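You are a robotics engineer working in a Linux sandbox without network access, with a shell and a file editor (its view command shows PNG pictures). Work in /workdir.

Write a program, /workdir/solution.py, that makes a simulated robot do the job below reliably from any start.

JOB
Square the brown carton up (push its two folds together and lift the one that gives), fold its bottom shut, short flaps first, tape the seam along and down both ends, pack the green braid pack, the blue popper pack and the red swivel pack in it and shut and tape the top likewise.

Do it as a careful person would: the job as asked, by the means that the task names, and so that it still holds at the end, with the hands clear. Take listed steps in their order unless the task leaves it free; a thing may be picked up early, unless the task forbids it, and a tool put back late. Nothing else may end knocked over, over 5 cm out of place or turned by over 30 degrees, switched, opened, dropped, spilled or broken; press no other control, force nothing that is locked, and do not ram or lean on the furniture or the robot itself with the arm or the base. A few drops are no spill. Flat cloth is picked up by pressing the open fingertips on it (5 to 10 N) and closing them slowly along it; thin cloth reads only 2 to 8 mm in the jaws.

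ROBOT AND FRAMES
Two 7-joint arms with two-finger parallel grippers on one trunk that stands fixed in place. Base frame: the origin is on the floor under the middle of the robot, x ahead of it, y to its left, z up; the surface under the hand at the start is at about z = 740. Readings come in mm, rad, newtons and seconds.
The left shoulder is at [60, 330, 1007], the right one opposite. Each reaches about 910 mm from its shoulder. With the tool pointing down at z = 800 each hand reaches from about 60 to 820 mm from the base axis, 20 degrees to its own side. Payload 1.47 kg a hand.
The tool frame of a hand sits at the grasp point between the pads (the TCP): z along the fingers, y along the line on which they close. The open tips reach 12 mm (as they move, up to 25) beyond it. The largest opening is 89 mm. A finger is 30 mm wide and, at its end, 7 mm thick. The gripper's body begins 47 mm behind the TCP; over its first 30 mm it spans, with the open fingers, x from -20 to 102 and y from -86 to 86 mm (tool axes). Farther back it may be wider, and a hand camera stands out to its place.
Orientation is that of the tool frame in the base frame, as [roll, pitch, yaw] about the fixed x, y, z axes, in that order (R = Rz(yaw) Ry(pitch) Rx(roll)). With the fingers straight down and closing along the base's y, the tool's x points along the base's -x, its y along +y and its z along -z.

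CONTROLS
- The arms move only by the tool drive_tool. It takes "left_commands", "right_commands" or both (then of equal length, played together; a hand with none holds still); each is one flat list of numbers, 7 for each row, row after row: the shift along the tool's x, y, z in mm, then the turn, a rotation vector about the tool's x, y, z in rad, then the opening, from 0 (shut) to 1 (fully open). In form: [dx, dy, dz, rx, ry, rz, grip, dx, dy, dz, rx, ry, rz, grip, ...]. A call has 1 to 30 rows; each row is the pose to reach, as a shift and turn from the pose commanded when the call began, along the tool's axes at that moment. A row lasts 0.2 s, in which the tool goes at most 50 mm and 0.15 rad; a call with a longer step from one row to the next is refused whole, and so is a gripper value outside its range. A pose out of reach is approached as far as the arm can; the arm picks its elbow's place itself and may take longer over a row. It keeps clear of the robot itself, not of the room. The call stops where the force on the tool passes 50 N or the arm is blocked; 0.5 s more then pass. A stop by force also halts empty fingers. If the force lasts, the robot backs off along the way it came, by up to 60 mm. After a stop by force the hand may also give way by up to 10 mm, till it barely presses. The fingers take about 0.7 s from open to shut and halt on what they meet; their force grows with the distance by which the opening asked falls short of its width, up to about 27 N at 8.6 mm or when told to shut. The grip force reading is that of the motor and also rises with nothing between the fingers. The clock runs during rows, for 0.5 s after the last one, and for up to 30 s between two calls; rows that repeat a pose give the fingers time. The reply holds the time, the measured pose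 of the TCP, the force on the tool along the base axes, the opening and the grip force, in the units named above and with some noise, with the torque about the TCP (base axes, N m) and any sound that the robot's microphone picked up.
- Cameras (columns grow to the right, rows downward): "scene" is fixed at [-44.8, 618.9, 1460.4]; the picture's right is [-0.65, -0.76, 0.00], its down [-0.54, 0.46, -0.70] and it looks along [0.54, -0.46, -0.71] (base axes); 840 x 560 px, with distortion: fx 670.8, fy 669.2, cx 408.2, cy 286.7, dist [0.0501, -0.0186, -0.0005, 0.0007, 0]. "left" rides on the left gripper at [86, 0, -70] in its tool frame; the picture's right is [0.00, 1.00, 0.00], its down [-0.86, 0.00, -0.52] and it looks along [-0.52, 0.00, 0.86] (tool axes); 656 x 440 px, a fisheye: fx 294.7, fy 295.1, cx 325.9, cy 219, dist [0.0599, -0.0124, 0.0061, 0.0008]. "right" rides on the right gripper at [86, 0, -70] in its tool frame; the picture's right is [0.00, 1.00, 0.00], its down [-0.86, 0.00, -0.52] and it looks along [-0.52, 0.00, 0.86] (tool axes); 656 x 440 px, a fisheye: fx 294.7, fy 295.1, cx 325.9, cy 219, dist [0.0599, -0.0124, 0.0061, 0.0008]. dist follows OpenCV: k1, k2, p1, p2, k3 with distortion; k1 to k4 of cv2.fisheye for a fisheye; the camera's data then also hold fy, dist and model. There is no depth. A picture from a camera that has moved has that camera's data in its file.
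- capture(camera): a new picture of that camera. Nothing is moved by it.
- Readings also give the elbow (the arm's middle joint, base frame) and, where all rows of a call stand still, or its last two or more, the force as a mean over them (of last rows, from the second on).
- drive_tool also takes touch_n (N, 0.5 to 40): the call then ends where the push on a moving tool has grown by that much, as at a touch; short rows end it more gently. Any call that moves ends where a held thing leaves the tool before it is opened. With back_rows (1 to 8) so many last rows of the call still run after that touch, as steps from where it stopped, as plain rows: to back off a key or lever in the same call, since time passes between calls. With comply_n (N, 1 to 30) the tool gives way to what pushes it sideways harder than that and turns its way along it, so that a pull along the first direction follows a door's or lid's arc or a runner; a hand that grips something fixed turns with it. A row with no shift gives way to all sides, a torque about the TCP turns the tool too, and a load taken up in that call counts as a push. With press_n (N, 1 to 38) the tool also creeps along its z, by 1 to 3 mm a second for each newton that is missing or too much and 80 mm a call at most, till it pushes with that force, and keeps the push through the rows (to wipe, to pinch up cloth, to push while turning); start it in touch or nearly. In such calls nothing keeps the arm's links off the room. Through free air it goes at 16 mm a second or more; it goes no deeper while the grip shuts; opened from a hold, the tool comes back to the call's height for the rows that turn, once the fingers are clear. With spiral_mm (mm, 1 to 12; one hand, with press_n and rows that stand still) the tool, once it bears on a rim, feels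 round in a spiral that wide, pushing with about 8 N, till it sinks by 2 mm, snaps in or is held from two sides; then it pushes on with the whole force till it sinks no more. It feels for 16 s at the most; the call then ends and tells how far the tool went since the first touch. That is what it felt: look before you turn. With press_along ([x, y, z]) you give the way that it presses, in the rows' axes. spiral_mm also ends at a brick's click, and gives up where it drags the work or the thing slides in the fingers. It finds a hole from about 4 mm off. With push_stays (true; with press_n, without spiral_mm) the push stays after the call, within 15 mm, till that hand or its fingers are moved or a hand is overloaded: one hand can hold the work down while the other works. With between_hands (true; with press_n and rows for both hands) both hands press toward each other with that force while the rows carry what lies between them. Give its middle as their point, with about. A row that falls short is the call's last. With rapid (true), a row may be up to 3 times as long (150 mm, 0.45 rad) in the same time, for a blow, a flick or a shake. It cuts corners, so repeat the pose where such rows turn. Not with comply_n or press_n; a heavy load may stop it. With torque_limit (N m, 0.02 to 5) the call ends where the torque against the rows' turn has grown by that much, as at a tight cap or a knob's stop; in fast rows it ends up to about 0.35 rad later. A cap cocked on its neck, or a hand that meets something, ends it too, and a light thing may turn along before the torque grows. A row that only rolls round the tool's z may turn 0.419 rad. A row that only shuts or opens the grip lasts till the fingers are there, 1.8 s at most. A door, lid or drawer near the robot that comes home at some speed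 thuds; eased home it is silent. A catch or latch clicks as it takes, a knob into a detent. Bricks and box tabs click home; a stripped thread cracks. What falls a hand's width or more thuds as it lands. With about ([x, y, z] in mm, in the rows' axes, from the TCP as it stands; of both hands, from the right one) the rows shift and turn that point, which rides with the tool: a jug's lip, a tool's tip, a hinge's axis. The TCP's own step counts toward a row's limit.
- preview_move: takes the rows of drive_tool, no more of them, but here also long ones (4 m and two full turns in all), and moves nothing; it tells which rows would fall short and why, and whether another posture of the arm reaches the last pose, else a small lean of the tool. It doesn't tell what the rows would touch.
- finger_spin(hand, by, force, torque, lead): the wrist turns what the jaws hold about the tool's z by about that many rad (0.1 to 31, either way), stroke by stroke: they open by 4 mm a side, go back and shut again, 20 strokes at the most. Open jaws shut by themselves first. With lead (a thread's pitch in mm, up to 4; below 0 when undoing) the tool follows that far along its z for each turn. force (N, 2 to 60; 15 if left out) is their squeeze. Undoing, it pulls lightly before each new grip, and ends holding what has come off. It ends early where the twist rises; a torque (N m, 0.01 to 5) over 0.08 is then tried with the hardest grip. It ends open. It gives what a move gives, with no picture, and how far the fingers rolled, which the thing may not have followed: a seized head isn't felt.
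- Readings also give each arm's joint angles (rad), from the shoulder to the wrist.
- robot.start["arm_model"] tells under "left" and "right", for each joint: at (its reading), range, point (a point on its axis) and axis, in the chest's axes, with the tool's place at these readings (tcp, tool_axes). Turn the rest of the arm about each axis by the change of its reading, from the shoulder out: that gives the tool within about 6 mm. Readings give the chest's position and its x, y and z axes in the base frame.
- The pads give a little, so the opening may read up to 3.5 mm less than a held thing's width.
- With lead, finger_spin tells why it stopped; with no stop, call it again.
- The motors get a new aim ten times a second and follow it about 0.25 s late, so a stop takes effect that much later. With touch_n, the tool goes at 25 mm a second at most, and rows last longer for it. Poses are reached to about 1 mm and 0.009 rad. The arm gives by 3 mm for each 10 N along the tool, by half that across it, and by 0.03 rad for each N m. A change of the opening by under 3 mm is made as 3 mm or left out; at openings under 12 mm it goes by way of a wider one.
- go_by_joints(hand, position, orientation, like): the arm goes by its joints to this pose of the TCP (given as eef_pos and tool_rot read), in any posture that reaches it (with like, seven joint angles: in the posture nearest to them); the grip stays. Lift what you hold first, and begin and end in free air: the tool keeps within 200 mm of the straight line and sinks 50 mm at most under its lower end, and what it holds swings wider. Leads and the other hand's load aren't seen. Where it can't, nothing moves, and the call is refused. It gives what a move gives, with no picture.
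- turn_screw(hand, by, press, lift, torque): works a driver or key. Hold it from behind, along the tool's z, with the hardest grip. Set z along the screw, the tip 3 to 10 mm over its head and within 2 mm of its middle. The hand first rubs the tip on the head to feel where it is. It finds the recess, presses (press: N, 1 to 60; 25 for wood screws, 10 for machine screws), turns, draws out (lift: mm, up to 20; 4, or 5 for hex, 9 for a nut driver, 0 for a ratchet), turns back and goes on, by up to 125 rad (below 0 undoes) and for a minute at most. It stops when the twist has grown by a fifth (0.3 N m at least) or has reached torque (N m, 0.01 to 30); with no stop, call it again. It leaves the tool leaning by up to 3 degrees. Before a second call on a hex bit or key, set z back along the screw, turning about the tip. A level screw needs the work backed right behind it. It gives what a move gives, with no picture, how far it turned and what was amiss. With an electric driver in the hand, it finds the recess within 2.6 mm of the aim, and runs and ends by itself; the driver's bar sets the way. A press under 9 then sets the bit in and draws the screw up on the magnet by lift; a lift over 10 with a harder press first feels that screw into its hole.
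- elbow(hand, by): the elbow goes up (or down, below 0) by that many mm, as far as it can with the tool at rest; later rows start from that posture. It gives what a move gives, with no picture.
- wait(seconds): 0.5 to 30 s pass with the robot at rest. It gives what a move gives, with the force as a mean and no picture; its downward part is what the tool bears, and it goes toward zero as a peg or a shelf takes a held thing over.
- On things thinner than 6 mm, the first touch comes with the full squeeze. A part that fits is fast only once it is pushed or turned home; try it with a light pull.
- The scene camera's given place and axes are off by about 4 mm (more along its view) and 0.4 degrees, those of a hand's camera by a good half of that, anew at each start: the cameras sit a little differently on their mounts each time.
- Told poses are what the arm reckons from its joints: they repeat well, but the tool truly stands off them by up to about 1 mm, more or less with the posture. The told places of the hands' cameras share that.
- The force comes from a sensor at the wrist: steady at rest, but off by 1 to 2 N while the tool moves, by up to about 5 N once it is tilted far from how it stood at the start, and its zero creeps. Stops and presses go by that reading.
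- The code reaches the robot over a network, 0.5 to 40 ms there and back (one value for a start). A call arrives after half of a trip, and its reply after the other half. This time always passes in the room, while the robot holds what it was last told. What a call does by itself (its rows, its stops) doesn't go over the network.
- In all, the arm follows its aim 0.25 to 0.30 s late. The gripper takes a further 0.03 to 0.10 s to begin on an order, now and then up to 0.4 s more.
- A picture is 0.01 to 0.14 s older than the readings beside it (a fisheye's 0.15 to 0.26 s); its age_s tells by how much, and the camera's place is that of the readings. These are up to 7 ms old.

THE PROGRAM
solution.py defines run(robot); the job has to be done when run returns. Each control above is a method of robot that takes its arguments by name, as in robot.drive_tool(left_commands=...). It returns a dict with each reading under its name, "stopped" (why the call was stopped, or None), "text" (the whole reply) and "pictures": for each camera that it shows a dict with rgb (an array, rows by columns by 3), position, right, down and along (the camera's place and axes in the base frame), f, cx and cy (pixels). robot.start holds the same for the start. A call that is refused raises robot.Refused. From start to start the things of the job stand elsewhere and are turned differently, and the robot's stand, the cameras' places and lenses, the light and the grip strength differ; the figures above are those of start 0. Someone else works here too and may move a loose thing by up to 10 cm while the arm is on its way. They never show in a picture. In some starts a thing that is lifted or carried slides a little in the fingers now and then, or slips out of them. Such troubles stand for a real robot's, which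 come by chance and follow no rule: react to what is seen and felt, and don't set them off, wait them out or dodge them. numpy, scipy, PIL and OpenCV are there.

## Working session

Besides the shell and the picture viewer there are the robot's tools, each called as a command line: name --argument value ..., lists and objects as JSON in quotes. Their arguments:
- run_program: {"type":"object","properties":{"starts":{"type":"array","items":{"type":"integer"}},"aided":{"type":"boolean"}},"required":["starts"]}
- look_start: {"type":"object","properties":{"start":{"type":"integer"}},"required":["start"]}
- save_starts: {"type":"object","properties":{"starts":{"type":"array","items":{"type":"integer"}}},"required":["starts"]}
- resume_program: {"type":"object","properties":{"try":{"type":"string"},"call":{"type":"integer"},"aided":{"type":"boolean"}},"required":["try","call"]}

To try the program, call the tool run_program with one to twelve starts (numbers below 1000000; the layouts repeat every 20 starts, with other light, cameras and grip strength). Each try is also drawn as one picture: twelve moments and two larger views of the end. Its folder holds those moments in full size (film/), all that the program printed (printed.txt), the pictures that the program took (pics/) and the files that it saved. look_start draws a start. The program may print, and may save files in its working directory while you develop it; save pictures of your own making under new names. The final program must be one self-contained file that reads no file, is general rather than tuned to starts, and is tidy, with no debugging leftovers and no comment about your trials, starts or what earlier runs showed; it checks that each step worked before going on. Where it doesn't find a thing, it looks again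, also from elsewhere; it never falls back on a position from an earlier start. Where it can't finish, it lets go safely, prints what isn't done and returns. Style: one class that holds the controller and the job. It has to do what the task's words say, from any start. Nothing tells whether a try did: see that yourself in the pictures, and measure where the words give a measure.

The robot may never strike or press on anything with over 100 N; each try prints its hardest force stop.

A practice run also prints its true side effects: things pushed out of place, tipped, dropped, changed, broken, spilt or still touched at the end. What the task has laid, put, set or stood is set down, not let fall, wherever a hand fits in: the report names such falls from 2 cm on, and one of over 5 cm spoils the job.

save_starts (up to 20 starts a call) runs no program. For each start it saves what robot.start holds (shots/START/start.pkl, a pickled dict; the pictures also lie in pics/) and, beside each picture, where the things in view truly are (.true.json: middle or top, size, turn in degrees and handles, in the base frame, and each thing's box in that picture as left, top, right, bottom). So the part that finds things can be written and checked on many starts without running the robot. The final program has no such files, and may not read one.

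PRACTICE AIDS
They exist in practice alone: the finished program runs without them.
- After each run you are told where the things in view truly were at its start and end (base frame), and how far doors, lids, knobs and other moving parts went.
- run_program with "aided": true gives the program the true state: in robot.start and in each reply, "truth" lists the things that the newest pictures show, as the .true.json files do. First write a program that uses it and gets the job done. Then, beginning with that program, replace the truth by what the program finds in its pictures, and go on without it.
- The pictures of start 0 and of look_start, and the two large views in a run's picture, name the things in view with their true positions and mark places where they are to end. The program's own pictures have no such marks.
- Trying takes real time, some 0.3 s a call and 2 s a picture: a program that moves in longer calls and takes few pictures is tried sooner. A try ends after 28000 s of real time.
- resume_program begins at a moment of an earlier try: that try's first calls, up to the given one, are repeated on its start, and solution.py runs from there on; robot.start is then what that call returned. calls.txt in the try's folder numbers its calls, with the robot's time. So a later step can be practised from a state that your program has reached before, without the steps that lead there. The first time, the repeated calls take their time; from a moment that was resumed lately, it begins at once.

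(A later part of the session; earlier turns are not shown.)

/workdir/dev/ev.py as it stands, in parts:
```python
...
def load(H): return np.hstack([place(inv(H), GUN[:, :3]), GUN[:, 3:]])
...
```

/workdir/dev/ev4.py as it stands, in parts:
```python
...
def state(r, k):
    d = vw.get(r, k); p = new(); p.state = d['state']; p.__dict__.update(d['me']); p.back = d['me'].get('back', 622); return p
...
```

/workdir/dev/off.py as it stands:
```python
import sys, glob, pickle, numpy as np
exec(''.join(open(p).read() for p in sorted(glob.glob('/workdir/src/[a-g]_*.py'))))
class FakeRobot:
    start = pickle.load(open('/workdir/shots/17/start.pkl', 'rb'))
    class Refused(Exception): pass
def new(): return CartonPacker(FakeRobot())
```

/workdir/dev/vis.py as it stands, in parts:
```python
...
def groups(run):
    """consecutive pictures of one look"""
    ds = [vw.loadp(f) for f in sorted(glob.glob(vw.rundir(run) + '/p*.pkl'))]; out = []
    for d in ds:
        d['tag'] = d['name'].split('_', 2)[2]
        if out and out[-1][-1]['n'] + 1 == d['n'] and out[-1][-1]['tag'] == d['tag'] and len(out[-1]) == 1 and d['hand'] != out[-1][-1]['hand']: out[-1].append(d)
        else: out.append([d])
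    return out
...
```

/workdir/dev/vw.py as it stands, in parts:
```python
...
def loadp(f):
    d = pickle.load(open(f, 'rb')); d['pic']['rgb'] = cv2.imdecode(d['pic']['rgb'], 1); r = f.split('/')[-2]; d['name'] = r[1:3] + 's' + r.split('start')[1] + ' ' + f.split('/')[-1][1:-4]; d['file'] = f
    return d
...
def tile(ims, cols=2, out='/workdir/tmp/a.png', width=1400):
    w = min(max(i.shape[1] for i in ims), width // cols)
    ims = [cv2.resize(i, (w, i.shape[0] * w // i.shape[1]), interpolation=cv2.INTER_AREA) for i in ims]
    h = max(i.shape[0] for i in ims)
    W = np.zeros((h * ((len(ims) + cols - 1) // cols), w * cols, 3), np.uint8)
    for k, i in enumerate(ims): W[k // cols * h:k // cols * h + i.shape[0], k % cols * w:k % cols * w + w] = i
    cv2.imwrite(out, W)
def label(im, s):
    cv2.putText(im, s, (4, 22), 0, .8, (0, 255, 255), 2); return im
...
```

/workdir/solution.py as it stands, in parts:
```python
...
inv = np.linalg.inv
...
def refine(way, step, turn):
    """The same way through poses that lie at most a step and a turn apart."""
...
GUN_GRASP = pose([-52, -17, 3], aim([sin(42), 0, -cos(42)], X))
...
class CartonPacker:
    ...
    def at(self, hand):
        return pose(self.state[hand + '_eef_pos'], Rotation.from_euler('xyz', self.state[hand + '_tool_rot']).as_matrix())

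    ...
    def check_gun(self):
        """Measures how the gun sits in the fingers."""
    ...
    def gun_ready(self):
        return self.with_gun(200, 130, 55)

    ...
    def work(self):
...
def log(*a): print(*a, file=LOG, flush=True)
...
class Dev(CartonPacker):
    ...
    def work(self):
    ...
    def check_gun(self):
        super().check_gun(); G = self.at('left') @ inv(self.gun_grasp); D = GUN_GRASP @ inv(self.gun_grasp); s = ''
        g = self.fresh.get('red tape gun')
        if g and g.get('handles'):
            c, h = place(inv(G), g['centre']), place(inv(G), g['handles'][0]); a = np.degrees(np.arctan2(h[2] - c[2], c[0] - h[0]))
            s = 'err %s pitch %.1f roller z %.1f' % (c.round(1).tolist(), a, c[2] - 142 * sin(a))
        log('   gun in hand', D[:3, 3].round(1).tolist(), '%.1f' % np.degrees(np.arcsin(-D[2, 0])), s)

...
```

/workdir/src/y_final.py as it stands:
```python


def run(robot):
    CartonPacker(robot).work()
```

View /workdir/runs/037_start14/film.png

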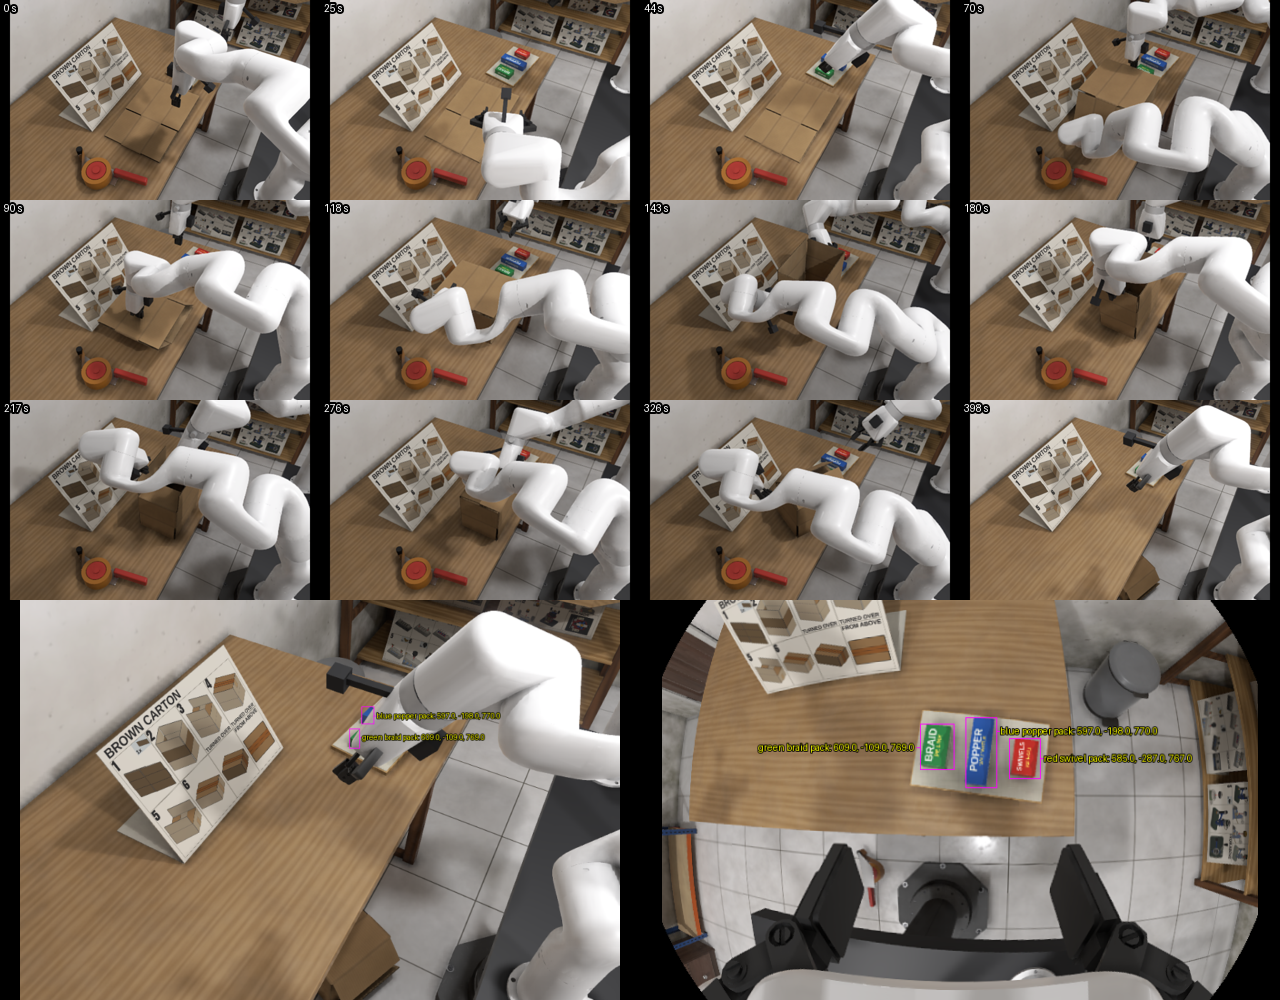

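```bash
cd /workdir/runs/037_start14; ls | grep -v pkl | head -30; sed -n '216,230p' calls.txt | cut -c1-220; cd ../../dev; python3 - <<'EOF'
from vis import *
for r in ('37s14', '37s3', '35s1', '33s0', '33s5'):
    for g in groups(r):
        if g[0]['tag'] == 'check_gun':
            s = g[0]['state']; print(r, g[0]['n'], s['left_gripper_force'], s['left_opening'], s['left_ft_force'], s['left_ft_torque'], end=' | '); break
    print()
EOF
grep -l "left the tool" ../runs/0*/log.txt 2>/dev/null | while read f; do echo $f; grep -h "left the tool" $f | grep -v FAILED | cut -c1-130; done | tail -n 50
```

```text
calls.txt
film
film.png
log.txt
pics
printed.txt
s00.state
s01.state
s02.state
s03.state
s04.state
s05.state
solution.py
216 357.3 s capture
217 359.3 s drive_tool
218 361.1 s drive_tool
219 362.4 s drive_tool
220 364.2 s drive_tool
221 367.1 s drive_tool
222 367.6 s capture
223 368.0 s preview_move
224 371.0 s drive_tool
225 371.4 s capture
226 372.3 s preview_move
227 377.4 s drive_tool
228 378.9 s wait
229 379.7 s drive_tool
230 380.5 s drive_tool
37s14 222 28.1 22.0 [-0.3, 0.8, -3.4] [-0.27, 0.31, -0.08] | 
37s3 257 27.7 22.0 [0.2, -3.0, -4.2] [0.22, 0.32, 0.29] | 
35s1 273 23.8 22.0 [-0.3, 0.0, -3.8] [-0.03, 0.31, 0.01] | 
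33s0 204 26.3 22.0 [-0.4, 0.0, -4.7] [-0.15, 0.15, -0.01] | 
33s5 198 28.1 22.1 [0.3, 0.2, -4.4] [-0.14, 0.3, -0.03] | 
../runs/010_start17/log.txt
  > left OOR: row 1 (row 1: joint 7 at its end (1 is at the shoulder); short by 4.0 mm and 0.14 rad) | stopped in row 2 (left hand
../runs/019_start17/log.txt
  > stopped in row 3 (right hand): the held thing left the tool; the commanded pose is now the measured one
../runs/028_start17/log.txt
160 301s dr tack/let_up:699 R[406, 48, 961] f[-0.3, 1.9, -0.3] o63 <w90 90,90,90,90 [367, 154, 876] -30/90> stopped in row 5 (righ
198 374s dr lay_strip/let_up:699 R[464, 28, 962] f[1.8, -0.7, 0.0] o63  stopped in row 5 (right hand): the held thing left the too
../runs/029_start17/log.txt
160 298s dr tack/let_up:700 R[406, 47, 961] f[-0.5, 1.8, -1.0] o63  stopped in row 5 (right hand): the held thing left the tool; t
198 372s dr lay_strip/let_up:700 R[464, 28, 962] f[1.7, -0.4, -0.1] o63 <w90 90,90,90,90 [365, 152, 876] -30/90> stopped in row 5 
../runs/032_start17/log.txt
545 831s dr tack/let_up:729 R[405, 48, 875] f[-0.6, 2.0, -0.9] o63  stopped in row 5 (right hand): the held thing left the tool; t
587 905s dr lay_strip/let_up:729 R[465, 28, 878] f[1.5, -0.1, -0.2] o63  stopped in row 5 (right hand): the held thing left the to
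../runs/033_start0/log.txt
223 322s dr tack/let_up:729 R[398, 154, 962] f[-0.3, -0.2, 0.0] o64  stopped in row 5 (right hand): the held thing left the tool; 
262 397s dr lay_strip/let_up:729 R[456, 136, 960] f[0.1, 0.6, -0.8] o64 <w90 90,90,90,90 [355, 257, 876] -29/90> stopped in row 5 
371 530s dr _run_module_/pack:811 R[557, -31, 811] f[0.0, 0.0, -0.2] o46  stopped in row 4 (right hand): the held thing left the t
../runs/033_start5/log.txt
217 315s dr tack/let_up:729 R[413, 32, 960] f[-0.3, -0.2, 0.0] o63  stopped in row 5 (right hand): the held thing left the tool; t
259 389s dr lay_strip/let_up:729 R[472, 12, 962] f[-1.1, 0.1, 0.5] o63  stopped in row 5 (right hand): the held thing left the too
317 448s dr _run_module_/carry:573 L[456, 245, 833] f[-1.4, 0.5, -0.2] o49 R[457, -58, 833] f[-0.9, -0.1, 0.8] o49  stopped in row
../runs/035_start1/log.txt
301 466s dr tack/let_up:1123 R[426, 49, 962] f[-0.1, -0.3, -0.1] o63  stopped in row 5 (right hand): the held thing left the tool;
349 554s dr lay_strip/let_up:1123 R[483, 28, 962] f[0.1, -0.1, 0.4] o63  stopped in row 5 (right hand): the held thing left the to
../runs/036_start14/log.txt
97 151s dr turn_to/carry:998 L[567, 303, 882] f[0.3, -0.3, -0.8] o49 R[568, -1, 881] f[-0.6, -1.3, -0.6] o49 <w89 0,0,0,0 [476, 15
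../runs/037_start14/log.txt
95 147s dr turn_to/carry:1006 L[568, 304, 881] f[0.4, -0.2, -0.8] o49 R[568, -2, 881] f[-0.3, -1.1, -0.5] o49 <w88 0,0,0,0 [476, 1
227 377s dr travel/travel:335 L[697, 403, 1236] f[-0.7, 0.1, 0.3] o0 <w92 89,89,52,50 [321, 36, 840] 19/69> heard: thud | stopped 
../runs/037_start3/log.txt
289 458s dr tack/let_up:1195 R[406, 43, 960] f[0.2, -0.2, -0.2] o64  stopped in row 5 (right hand): the held thing left the tool; 
336 543s dr lay_strip/let_up:1195 R[466, 25, 958] f[0.3, -0.2, -0.2] o64 <w90 90,90,90,90 [365, 151, 876] -29/90> stopped in row 5
460 733s dr recover/back_off:422 L[593, 391, 1147] f[1.0, -1.8, -1.5] o22 R[467, 23, 956] f[0.7, -0.2, 0.0] o74 <w90 90,90,90,90 [
```

```bash
cd /workdir/src; cat mk.py; ./mk.py dev fails=0 from=37_start14:5 2>&1 || true; cat >> ../solution.py <<'EOF'

class Probe(Dev):
    def drive(self, ways, step=40, turn=8, rest=0, loose=False, **o):
        if self.load['left'] is not None and list(ways) == ['left'] and step == 40:
            way = refine([self.aimed['left'], *np.reshape(ways['left'], (-1, 4, 4))], step, turn)
            for k in range(1, len(way), 5):
                super().drive({'left': way[k:k + 5]}, step, turn)
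                self.check_gun(); log('   up', self.at('left')[2, :3].round(2), self.state['left_gripper_force'])
            raise SystemExit
        return super().drive(ways, step, turn, rest, loose, **o)
def run(robot):
    try: Probe(robot).work()
    except SystemExit: print('STOPPED')
EOF
```

```text
#!/usr/bin/env python3
"""mk.py aided|dev|final [last=K] [from=RUN:K]"""
import sys, glob, base64, pickle, os, py_compile
mode = sys.argv[1]; opt = dict(a.split('=') for a in sys.argv[2:])
parts = sorted(glob.glob('/workdir/src/[a-g]_*.py'))
s = ''.join(open(p).read() for p in parts)
if mode == 'final':
    s += open('/workdir/src/y_final.py').read()
else:
    res = None
    if 'from' in opt:
        r, k = opt['from'].split(':'); d = glob.glob(f'/workdir/runs/{int(r):03d}_*')[0]
        b = open(f'{d}/s{int(k):02d}.state', 'rb').read(); res = base64.b64encode(b).decode()
        print('resume', os.path.basename(d), 'call', pickle.loads(b)['n'])
    s += open('/workdir/src/z_dev.py').read() + f"\nFAILS = {opt.get('fails', 4)}\nLAST = {opt.get('last', 99)}\nRESUME = {res!r}\n"
open('/workdir/solution.py', 'w').write(s); py_compile.compile('/workdir/solution.py', doraise=True)
Traceback (most recent call last):
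  File "/workdir/src/./mk.py", line 12, in <module>
    r, k = opt['from'].split(':'); d = glob.glob(f'/workdir/runs/{int(r):03d}_*')[0]
                                                                  ~~~^^^
ValueError: invalid literal for int() with base 10: '37_start14'
```

```bash
cd /workdir/src; python3 - <<'EOF'
s = open('mk.py').read().replace("d = glob.glob(f'/workdir/runs/{int(r):03d}_*')[0]", "r, _, st = r.partition('s'); d = glob.glob(f'/workdir/runs/{int(r):03d}_start{st or \"*\"}')[0]")
open('mk.py', 'w').write(s)
EOF
./mk.py dev fails=0 from=37s14:5; cat >> ../solution.py <<'EOF'

class Probe(Dev):
    def drive(self, ways, step=40, turn=8, rest=0, loose=False, **o):
        if self.load['left'] is not None and list(ways) == ['left'] and step == 40:
            way = refine([self.aimed['left'], *np.reshape(ways['left'], (-1, 4, 4))], step, turn)
            for k in range(1, len(way), 5):
                super().drive({'left': way[k:k + 5]}, step, turn)
                self.check_gun(); log('   up', self.at('left')[2, :3].round(2), self.state['left_gripper_force'])
            raise SystemExit
        return super().drive(ways, step, turn, rest, loose, **o)
def run(robot):
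    try: Probe(robot).work()
    except SystemExit: print('STOPPED')
EOF
```

```text
resume 037_start14 call 207
```

resume_program --try "037_start14" --call 207 --aided true

```text
start 14: the program ran to its end; ended at 372 s after 24 calls; force stops 0; side effects: none; picture: runs/038_start14/film.png
truly, at the start (base frame, mm): brown carton middle [615.0, 285.0, 742.0], turned -90.0 degrees; green braid pack middle [609.0, -109.0, 769.0], turned -8.0 degrees; brown carton inside top [570.0, 285.0, 828.0], turned -90.0 degrees; blue popper pack middle [597.0, -198.0, 770.0], turned -8.0 degrees; red swivel pack middle [585.0, -287.0, 767.0], turned -8.0 degrees; brown carton front bottom flap middle [521.0, 285.0, 742.0], turned to 0.0 degrees (shut 90.0, open 0.0); brown carton left bottom flap middle [525.0, 320.0, 749.0], turned to 0.0 degrees (shut 90.0, open 0.0); brown carton back bottom flap middle [521.0, 115.0, 752.0], turned to 0.0 degrees (shut 90.0, open 0.0); brown carton left wall middle [615.0, 320.0, 749.0], turned to 2.0 degrees (shut 90.0, open 0.0); brown carton right bottom flap middle [525.0, 80.0, 745.0], turned to -0.0 degrees (shut 90.0, open 0.0); brown carton back wall middle [615.0, 115.0, 752.0], turned to 178.0 degrees (shut 90.0, open 0.0); order board middle [597.0, -198.0, 747.0], turned -8.0 degrees; brown carton left top flap middle [705.0, 320.0, 749.0], turned to 0.0 degrees (shut 90.0, open 0.0); brown carton front top flap middle [709.0, 285.0, 742.0], turned to 0.0 degrees (shut 90.0, open 0.0); brown carton back top flap middle [709.0, 115.0, 752.0], turned to 0.0 degrees (shut 90.0, open 0.0); red tape gun middle [625.0, 550.0, 769.0], turned 10.0 degrees
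truly, at the end (base frame, mm): brown carton middle [397.0, 96.0, 872.0], turned -99.0 degrees; green braid pack middle [609.0, -109.0, 769.0], turned -8.0 degrees; brown carton inside top [481.0, 83.0, 919.0], turned -99.0 degrees; blue popper pack middle [597.0, -198.0, 770.0], turned -8.0 degrees; red swivel pack middle [585.0, -287.0, 767.0], turned -8.0 degrees; brown carton front bottom flap middle [426.0, 91.0, 952.0], turned to 48.1 degrees (shut 90.0, open 0.0); brown carton right bottom flap middle [469.0, 5.0, 923.0], turned to 87.3 degrees (shut 90.0, open 0.0); brown carton back bottom flap middle [533.0, 75.0, 953.0], turned to 51.5 degrees (shut 90.0, open 0.0); brown carton right wall middle [465.0, -38.0, 874.0], turned to 90.0 degrees (shut 90.0, open 0.0); brown carton left bottom flap middle [493.0, 161.0, 923.0], turned to 87.5 degrees (shut 90.0, open 0.0); brown carton back wall middle [568.0, 70.0, 877.0], turned to 90.0 degrees (shut 90.0, open 0.0); brown carton left wall middle [501.0, 203.0, 875.0], turned to 90.0 degrees (shut 90.0, open 0.0); brown carton front top flap middle [400.0, 95.0, 778.0], turned to 0.9 degrees (shut 90.0, open 0.0); brown carton left top flap middle [503.0, 203.0, 785.0], turned to 0.3 degrees (shut 90.0, open 0.0)
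truly, parts that move: brown carton front bottom flap turns from 90 (shut) to 0 (open) degrees: 0 at the start, -2.7 to 86.3 on the way, 48.1 at the end; brown carton left bottom flap turns from 90 (shut) to 0 (open) degrees: 0 at the start, 0 to 122.3 on the way, 87.5 at the end; brown carton back bottom flap turns from 90 (shut) to 0 (open) degrees: 0 at the start, 0 to 90.3 on the way, 51.5 at the end; brown carton left wall turns from 90 (shut) to 0 (open) degrees: 2 at the start, 2 to 134 on the way, 90 at the end; brown carton right bottom flap turns from 90 (shut) to 0 (open) degrees: -0 at the start, -0.1 to 121.2 on the way, 87.3 at the end; brown carton back wall turns from 90 (shut) to 0 (open) degrees: 178 at the start, 46 to 178 on the way, 90 at the end; brown carton left top flap turns from 90 (shut) to 0 (open) degrees: 0 at the start, 0 to 0.3 on the way, 0.3 at the end; brown carton front top flap turns from 90 (shut) to 0 (open) degrees: 0 at the start, -0.3 to 4.2 on the way, 0.9 at the end
FAILED taping the bottom call 231 a move was stopped: stopped (left hand): the held thing left the tool; the commanded pose 
STOPPED
```

```bash
cd /workdir/runs; tail -n 22 038*/log.txt | cut -c1-200
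```

```text
== 5 taping the bottom call 207
208 342s dr take_gun/set_grip:288 L[446, 348, 1196] f[-0.4, 0.4, 0.6] o54 <w89 88,88,52,49 [486, 194, 876] -29/90> 
   route left 0 2 [-41, -43, 19, 125, 33, 69, -26] [-71, 14, 59, 134, 61, -8, -71] 0.0s
213 347s dr travel/travel:335 L[580, 525, 902] f[-0.1, 0.8, 0.6] o54  
   seek tape gun 0 [626, 549, 769] 9 sup 0.238 err 1.3 -1.1 0.0 -0.5
215 349s dr take_gun/grasp:370 L[578, 524, 807] f[-0.2, 0.8, 0.9] o54  
   seek tape gun 0 [626, 549, 769] 9 sup 0.216 err 0.9 -1.3 0.0 -0.8
217 352s dr take_gun/grasp:377 L[577, 524, 802] f[0.0, 0.7, 1.0] o54  
218 354s dr take_gun/grasp:378 L[577, 524, 773] f[0.1, 0.7, 1.0] o54  
219 355s dr grasp/set_grip:288 L[577, 524, 772] f[0.2, 1.1, 2.0] o22  
220 356s dr tape/take_gun:1152 L[576, 524, 802] f[-0.1, 0.5, -3.3] o22  
221 360s dr tape/take_gun:1153 L[577, 524, 1032] f[0.0, 0.6, -3.4] o22  
   gun in hand [1.3, -1.6, -1.6] -2.0 err [-1.7, 2.1, 0.9] pitch 2.0 roller z -4.1
224 364s dr travel/travel:335 R[440, -9, 1145] f[0.6, -0.6, -0.6] o89  
   watch [559, 152] -29.8 w90 [88, 88, 51, 54] sup 0.149 err -2.7 -0.6 0.0 -0.8 
   tape [0.19, -0.02, -0.01] False
   route left 0 6 [-72, -12, 50, 131, 48, 21, -49] [-56, 28, 49, 66, 35, 74, 149] 0.0s
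231 372s go swing/swing:346 L[696, 397, 1213] f[0.1, 0.4, 0.1] o0 <w90 87,88,52,48 [397, 95, 872] -9/88> heard: thud | stopped (left hand): the held thing left the tool; the commanded pose is now the 
FAILED taping the bottom a move was stopped: stopped (left hand): the held thing left the tool; the commanded pose is now the measured one
```

```bash
cd /workdir/src; ./mk.py dev fails=0 from=37s14:5; cat >> ../solution.py <<'EOF'

class Probe(Dev):
    def tack(self):
        way = refine([self.aimed['left'], self.gun_ready()], 40, 8)
        for k in range(1, len(way), 4):
            self.drive({'left': way[k:k + 4]}, 40, 8)
            self.check_gun(); log('   up', (self.at('left') @ inv(GUN_GRASP))[2, :3].round(2), self.state['left_gripper_force'], self.state['left_opening'], self.state['left_ft_torque'])
        raise SystemExit
def run(robot):
    try: Probe(robot).work()
    except SystemExit: print('STOPPED')
EOF
```

```text
resume 037_start14 call 207
```

resume_program --try "037_start14" --call 207 --aided true

```text
start 14: the program ran to its end; ended at 379 s after 30 calls; force stops 0; side effects: tape gun is still touched; picture: runs/039_start14/film.png
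truly, at the start (base frame, mm): brown carton middle [615.0, 285.0, 742.0], turned -90.0 degrees; green braid pack middle [609.0, -109.0, 769.0], turned -8.0 degrees; brown carton inside top [570.0, 285.0, 828.0], turned -90.0 degrees; blue popper pack middle [597.0, -198.0, 770.0], turned -8.0 degrees; red swivel pack middle [585.0, -287.0, 767.0], turned -8.0 degrees; brown carton front bottom flap middle [521.0, 285.0, 742.0], turned to 0.0 degrees (shut 90.0, open 0.0); brown carton left bottom flap middle [525.0, 320.0, 749.0], turned to 0.0 degrees (shut 90.0, open 0.0); brown carton back bottom flap middle [521.0, 115.0, 752.0], turned to 0.0 degrees (shut 90.0, open 0.0); brown carton left wall middle [615.0, 320.0, 749.0], turned to 2.0 degrees (shut 90.0, open 0.0); brown carton right bottom flap middle [525.0, 80.0, 745.0], turned to -0.0 degrees (shut 90.0, open 0.0); brown carton back wall middle [615.0, 115.0, 752.0], turned to 178.0 degrees (shut 90.0, open 0.0); order board middle [597.0, -198.0, 747.0], turned -8.0 degrees; brown carton left top flap middle [705.0, 320.0, 749.0], turned to 0.0 degrees (shut 90.0, open 0.0); brown carton front top flap middle [709.0, 285.0, 742.0], turned to 0.0 degrees (shut 90.0, open 0.0); brown carton back top flap middle [709.0, 115.0, 752.0], turned to 0.0 degrees (shut 90.0, open 0.0); red tape gun middle [625.0, 550.0, 769.0], turned 10.0 degrees
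truly, at the end (base frame, mm): brown carton middle [486.0, 194.0, 876.0], turned -119.0 degrees; green braid pack middle [609.0, -109.0, 769.0], turned -8.0 degrees; brown carton inside top [562.0, 151.0, 921.0], turned -119.0 degrees; blue popper pack middle [597.0, -198.0, 770.0], turned -8.0 degrees; red swivel pack middle [585.0, -287.0, 767.0], turned -8.0 degrees; red tape gun middle [677.0, 361.0, 1204.0], turned -118.0 degrees; brown carton right bottom flap middle [523.0, 82.0, 925.0], turned to 87.8 degrees (shut 90.0, open 0.0); brown carton front bottom flap middle [515.0, 178.0, 955.0], turned to 49.2 degrees (shut 90.0, open 0.0); brown carton right wall middle [502.0, 44.0, 876.0], turned to 89.4 degrees (shut 90.0, open 0.0); brown carton back bottom flap middle [607.0, 124.0, 954.0], turned to 52.3 degrees (shut 90.0, open 0.0); brown carton back wall middle [637.0, 107.0, 876.0], turned to 90.6 degrees (shut 90.0, open 0.0); brown carton left bottom flap middle [600.0, 219.0, 925.0], turned to 87.6 degrees (shut 90.0, open 0.0); brown carton right top flap middle [502.0, 44.0, 787.0], turned to -0.1 degrees (shut 90.0, open 0.0); brown carton left wall middle [622.0, 257.0, 876.0], turned to 89.4 degrees (shut 90.0, open 0.0); brown carton front top flap middle [486.0, 194.0, 783.0], turned to 0.0 degrees (shut 90.0, open 0.0); brown carton back top flap middle [636.0, 108.0, 783.0], turned to 1.4 degrees (shut 90.0, open 0.0)
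truly, parts that move: brown carton front bottom flap turns from 90 (shut) to 0 (open) degrees: 0 at the start, 0 to 49.2 on the way, 49.2 at the end; brown carton left bottom flap turns from 90 (shut) to 0 (open) degrees: 0 at the start, 0 to 87.6 on the way, 87.6 at the end; brown carton back bottom flap turns from 90 (shut) to 0 (open) degrees: 0 at the start, 0 to 52.3 on the way, 52.3 at the end; brown carton left wall turns from 90 (shut) to 0 (open) degrees: 2 at the start, 2 to 89.4 on the way, 89.4 at the end; brown carton right bottom flap turns from 90 (shut) to 0 (open) degrees: -0 at the start, -0 to 87.8 on the way, 87.8 at the end; brown carton back wall turns from 90 (shut) to 0 (open) degrees: 178 at the start, 90.6 to 178 on the way, 90.6 at the end; brown carton left top flap turns from 90 (shut) to 0 (open) degrees: 0 at the start, 0 to 0 on the way, 0 at the end; brown carton front top flap turns from 90 (shut) to 0 (open) degrees: 0 at the start, 0 to 0 on the way, 0 at the end
STOPPED
```

```bash
cd /workdir/runs; tail -n 22 039*/log.txt | cut -c1-200
```

```text
   gun in hand [2.0, -1.8, -2.4] 3.1 err [-1.0, 1.7, 0.9] pitch 0.9 roller z -1.2
224 364s dr travel/travel:335 R[440, -9, 1144] f[0.6, -0.5, -0.5] o89  
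   watch [559, 152] -30.2 w90 [88, 88, 51, 54] sup 0.155 err -1.9 -0.5 0.0 -1.2 
   tape [0.1, -0.02, -0.01] False
226 366s dr tape/tack:1589 L[599, 502, 1069] f[-0.2, 0.4, -3.3] o22  
   gun in hand [1.1, -0.9, -2.3] 2.7 err [-0.4, 1.9, 0.3] pitch 1.5 roller z -3.4
   up [-0.28 -0.25  0.93] 28.2 22.0 [-0.29, 0.22, -0.03]
228 368s dr tape/tack:1589 L[621, 478, 1106] f[0.4, -0.4, -3.5] o22  
   gun in hand [1.9, -1.1, -1.4] 3.2 err [-0.8, 2.4, 0.8] pitch 0.7 roller z -0.9
   up [-0.6  -0.32  0.73] 27.5 22.0 [-0.18, 0.14, 0.01]
230 371s dr tape/tack:1589 L[644, 456, 1144] f[-0.4, -0.1, -3.7] o22  
   gun in hand [0.7, -1.4, -2.0] 4.4 err [0.8, 2.1, 0.5] pitch 0.2 roller z 0.1
   up [-0.85 -0.21  0.48] 27.6 22.0 [-0.14, -0.03, 0.02]
232 373s dr tape/tack:1589 L[667, 434, 1182] f[-0.1, 0.0, -4.2] o22  
   gun in hand [1.8, -0.6, -2.9] 3.4 err [0.1, 1.5, 1.8] pitch 0.4 roller z 0.8
   up [-0.97  0.06  0.23] 27.8 22.0 [-0.02, -0.14, 0.03]
234 376s dr tape/tack:1589 L[688, 410, 1220] f[0.0, 0.2, -3.8] o22  
   gun in hand [1.9, -0.8, -2.6] 3.3 err [-0.2, 0.7, 1.5] pitch 0.7 roller z -0.2
   up [-0.91  0.4   0.07] 28.0 22.0 [0.14, -0.13, 0.01]
236 378s dr tape/tack:1589 L[699, 399, 1238] f[-0.3, 0.2, -3.8] o22  
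   gun in hand [2.0, -0.9, -2.9] 2.9 err [-1.1, 0.6, 2.5] pitch 1.2 roller z -0.4
   up [-0.82  0.57  0.04] 28.2 22.0 [0.21, -0.13, 0.06]
```

```bash
cd /workdir/dev; ls ../runs/038_start14/film | tail -n 3; ls ../runs/037_start3/p*watch* | tail -n 8; python3 - <<'EOF'
import vw, cv2, glob
a = cv2.imread('/workdir/runs/038_start14/film.png')[600:, :620]
fs = sorted(glob.glob('/workdir/runs/037_start3/p*watch*.pkl')); ims = [a]
for f in fs:
    d = vw.loadp(f)
    if 360 <= d['n'] <= 367: ims.append(vw.label(d['pic']['rgb'][..., ::-1].copy(), d['name']))
vw.tile(ims, 2)
EOF
sed -n '/^36[0-9] /,$p' ../runs/037_start3/log.txt | tail -n 22 | cut -c1-200
```

```text
09_256s.png
10_326s.png
11_372s.png
../runs/037_start3/p033_left_watch.pkl
../runs/037_start3/p034_right_watch.pkl
../runs/037_start3/p041_right_watch.pkl
../runs/037_start3/p044_right_watch.pkl
../runs/037_start3/p047_right_watch.pkl
../runs/037_start3/p050_left_watch.pkl
../runs/037_start3/p051_right_watch.pkl
../runs/037_start3/p059_right_watch.pkl
441 680s dr tape/lay_strip:1235 L[348, -49, 1074] f[0.6, -2.1, -3.0] o22 R[464, 26, 953] f[-2.3, -4.2, 20.9] o66  
442 683s dr lay_strip/push:298 L[356, -35, 1074] f[0.5, -2.1, -2.9] o22 R[464, 26, 953] f[-2.4, -4.0, 20.8] o66  stopped in row 9 (left hand): touch
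443 684s dr lay_strip/push:305 L[358, -32, 1074] f[-1.2, -5.5, -3.7] o22 R[464, 26, 953] f[-1.8, -3.5, 20.8] o66 <w90 90,90,90,90 [366, 151, 876] -29/90> 
444 685s dr lay_strip/push:305 L[359, -30, 1074] f[-1.8, -6.0, -2.7] o22 R[465, 26, 953] f[-1.3, -3.0, 20.4] o66  
445 690s dr tape/lay_strip:1240 L[375, -4, 1138] f[-4.0, -9.8, 6.5] o23 R[465, 26, 953] f[-0.4, -2.2, 20.1] o65  heard: rip, rip, rip
446 695s dr tape/lay_strip:1244 L[432, 99, 1140] f[-0.4, -2.7, 8.8] o22 R[465, 26, 953] f[0.0, -1.5, 19.2] o65 <w90 90,90,90,90 [367, 152, 876] -29/90> heard: rip, rip
447 701s dr tape/lay_strip:1244 L[492, 210, 1122] f[0.6, -1.8, 1.2] o22 R[465, 26, 953] f[-0.6, -1.9, 19.6] o65  heard: rip, rip, rip, rip
448 707s dr tape/lay_strip:1244 L[551, 317, 1083] f[0.4, -1.8, 2.1] o22 R[465, 26, 953] f[-0.7, -2.2, 19.9] o65  heard: rip, rip, rip
449 709s dr tape/lay_strip:1244 L[567, 348, 1067] f[1.3, -2.1, 2.4] o22 R[465, 26, 953] f[-0.4, -1.9, 19.5] o65  heard: rip
450 713s dr tape/lay_strip:1245 L[580, 371, 1044] f[1.8, -0.4, -1.0] o22 R[464, 26, 953] f[-0.7, -2.1, 20.1] o65  
451 714s dr lay_strip/push:298 L[580, 372, 1043] f[1.9, -0.6, -0.6] o22 R[464, 26, 953] f[-0.7, -2.1, 20.0] o65  heard: rip | stopped in row 2 (left hand): touch
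452 715s dr lay_strip/push:305 L[578, 371, 1045] f[4.9, 6.0, 3.8] o22 R[465, 26, 953] f[-0.7, -2.3, 20.0] o65  
453 716s dr lay_strip/push:305 L[579, 371, 1044] f[3.4, 3.6, 2.3] o22 R[465, 26, 953] f[-0.7, -2.2, 20.0] o65  
454 717s dr lay_strip/push:305 L[578, 370, 1045] f[4.5, 5.2, 3.1] o22 R[465, 26, 953] f[-0.7, -2.4, 20.0] o65  
455 720s dr tape/lay_strip:1249 L[578, 366, 1002] f[1.0, -1.9, -1.1] o22 R[464, 24, 953] f[-2.7, -6.7, 20.9] o66 <w90 90,90,90,90 [364, 148, 876] -29/90> heard: rip
456 721s dr tape/lay_strip:1250 L[590, 389, 1001] f[0.9, -2.0, -1.3] o22 R[464, 24, 953] f[-2.5, -6.3, 20.6] o66  
457 725s dr tape/lay_strip:1251 L[593, 391, 1148] f[0.9, -1.7, -1.6] o22 R[464, 24, 953] f[-2.7, -6.5, 20.9] o66  left hand out of reach, approached as far as the arm can: row 13 (row 13: joint 6 at i
FAILED taping the bottom a move was stopped: out of reach
458 726s wa recover/back_off:414 L[593, 391, 1148] f[0.9, -1.8, -1.9] o22 R[464, 24, 953] f[-2.4, -6.2, 20.7] o66  
459 732s dr back_off/set_grip:288 R[463, 26, 950] f[-1.5, -2.0, 14.0] o76 <w90 90,90,90,90 [365, 148, 876] -28/90> 
460 733s dr recover/back_off:422 L[593, 391, 1147] f[1.0, -1.8, -1.5] o22 R[467, 23, 956] f[0.7, -0.2, 0.0] o74 <w90 90,90,90,90 [366, 147, 876] -28/90> stopped in row 5 (right hand): the held thing l
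FAILED taping the bottom a move was stopped: stopped in row 5 (right hand): the held thing left the tool; the commanded pose is now the measured one
```

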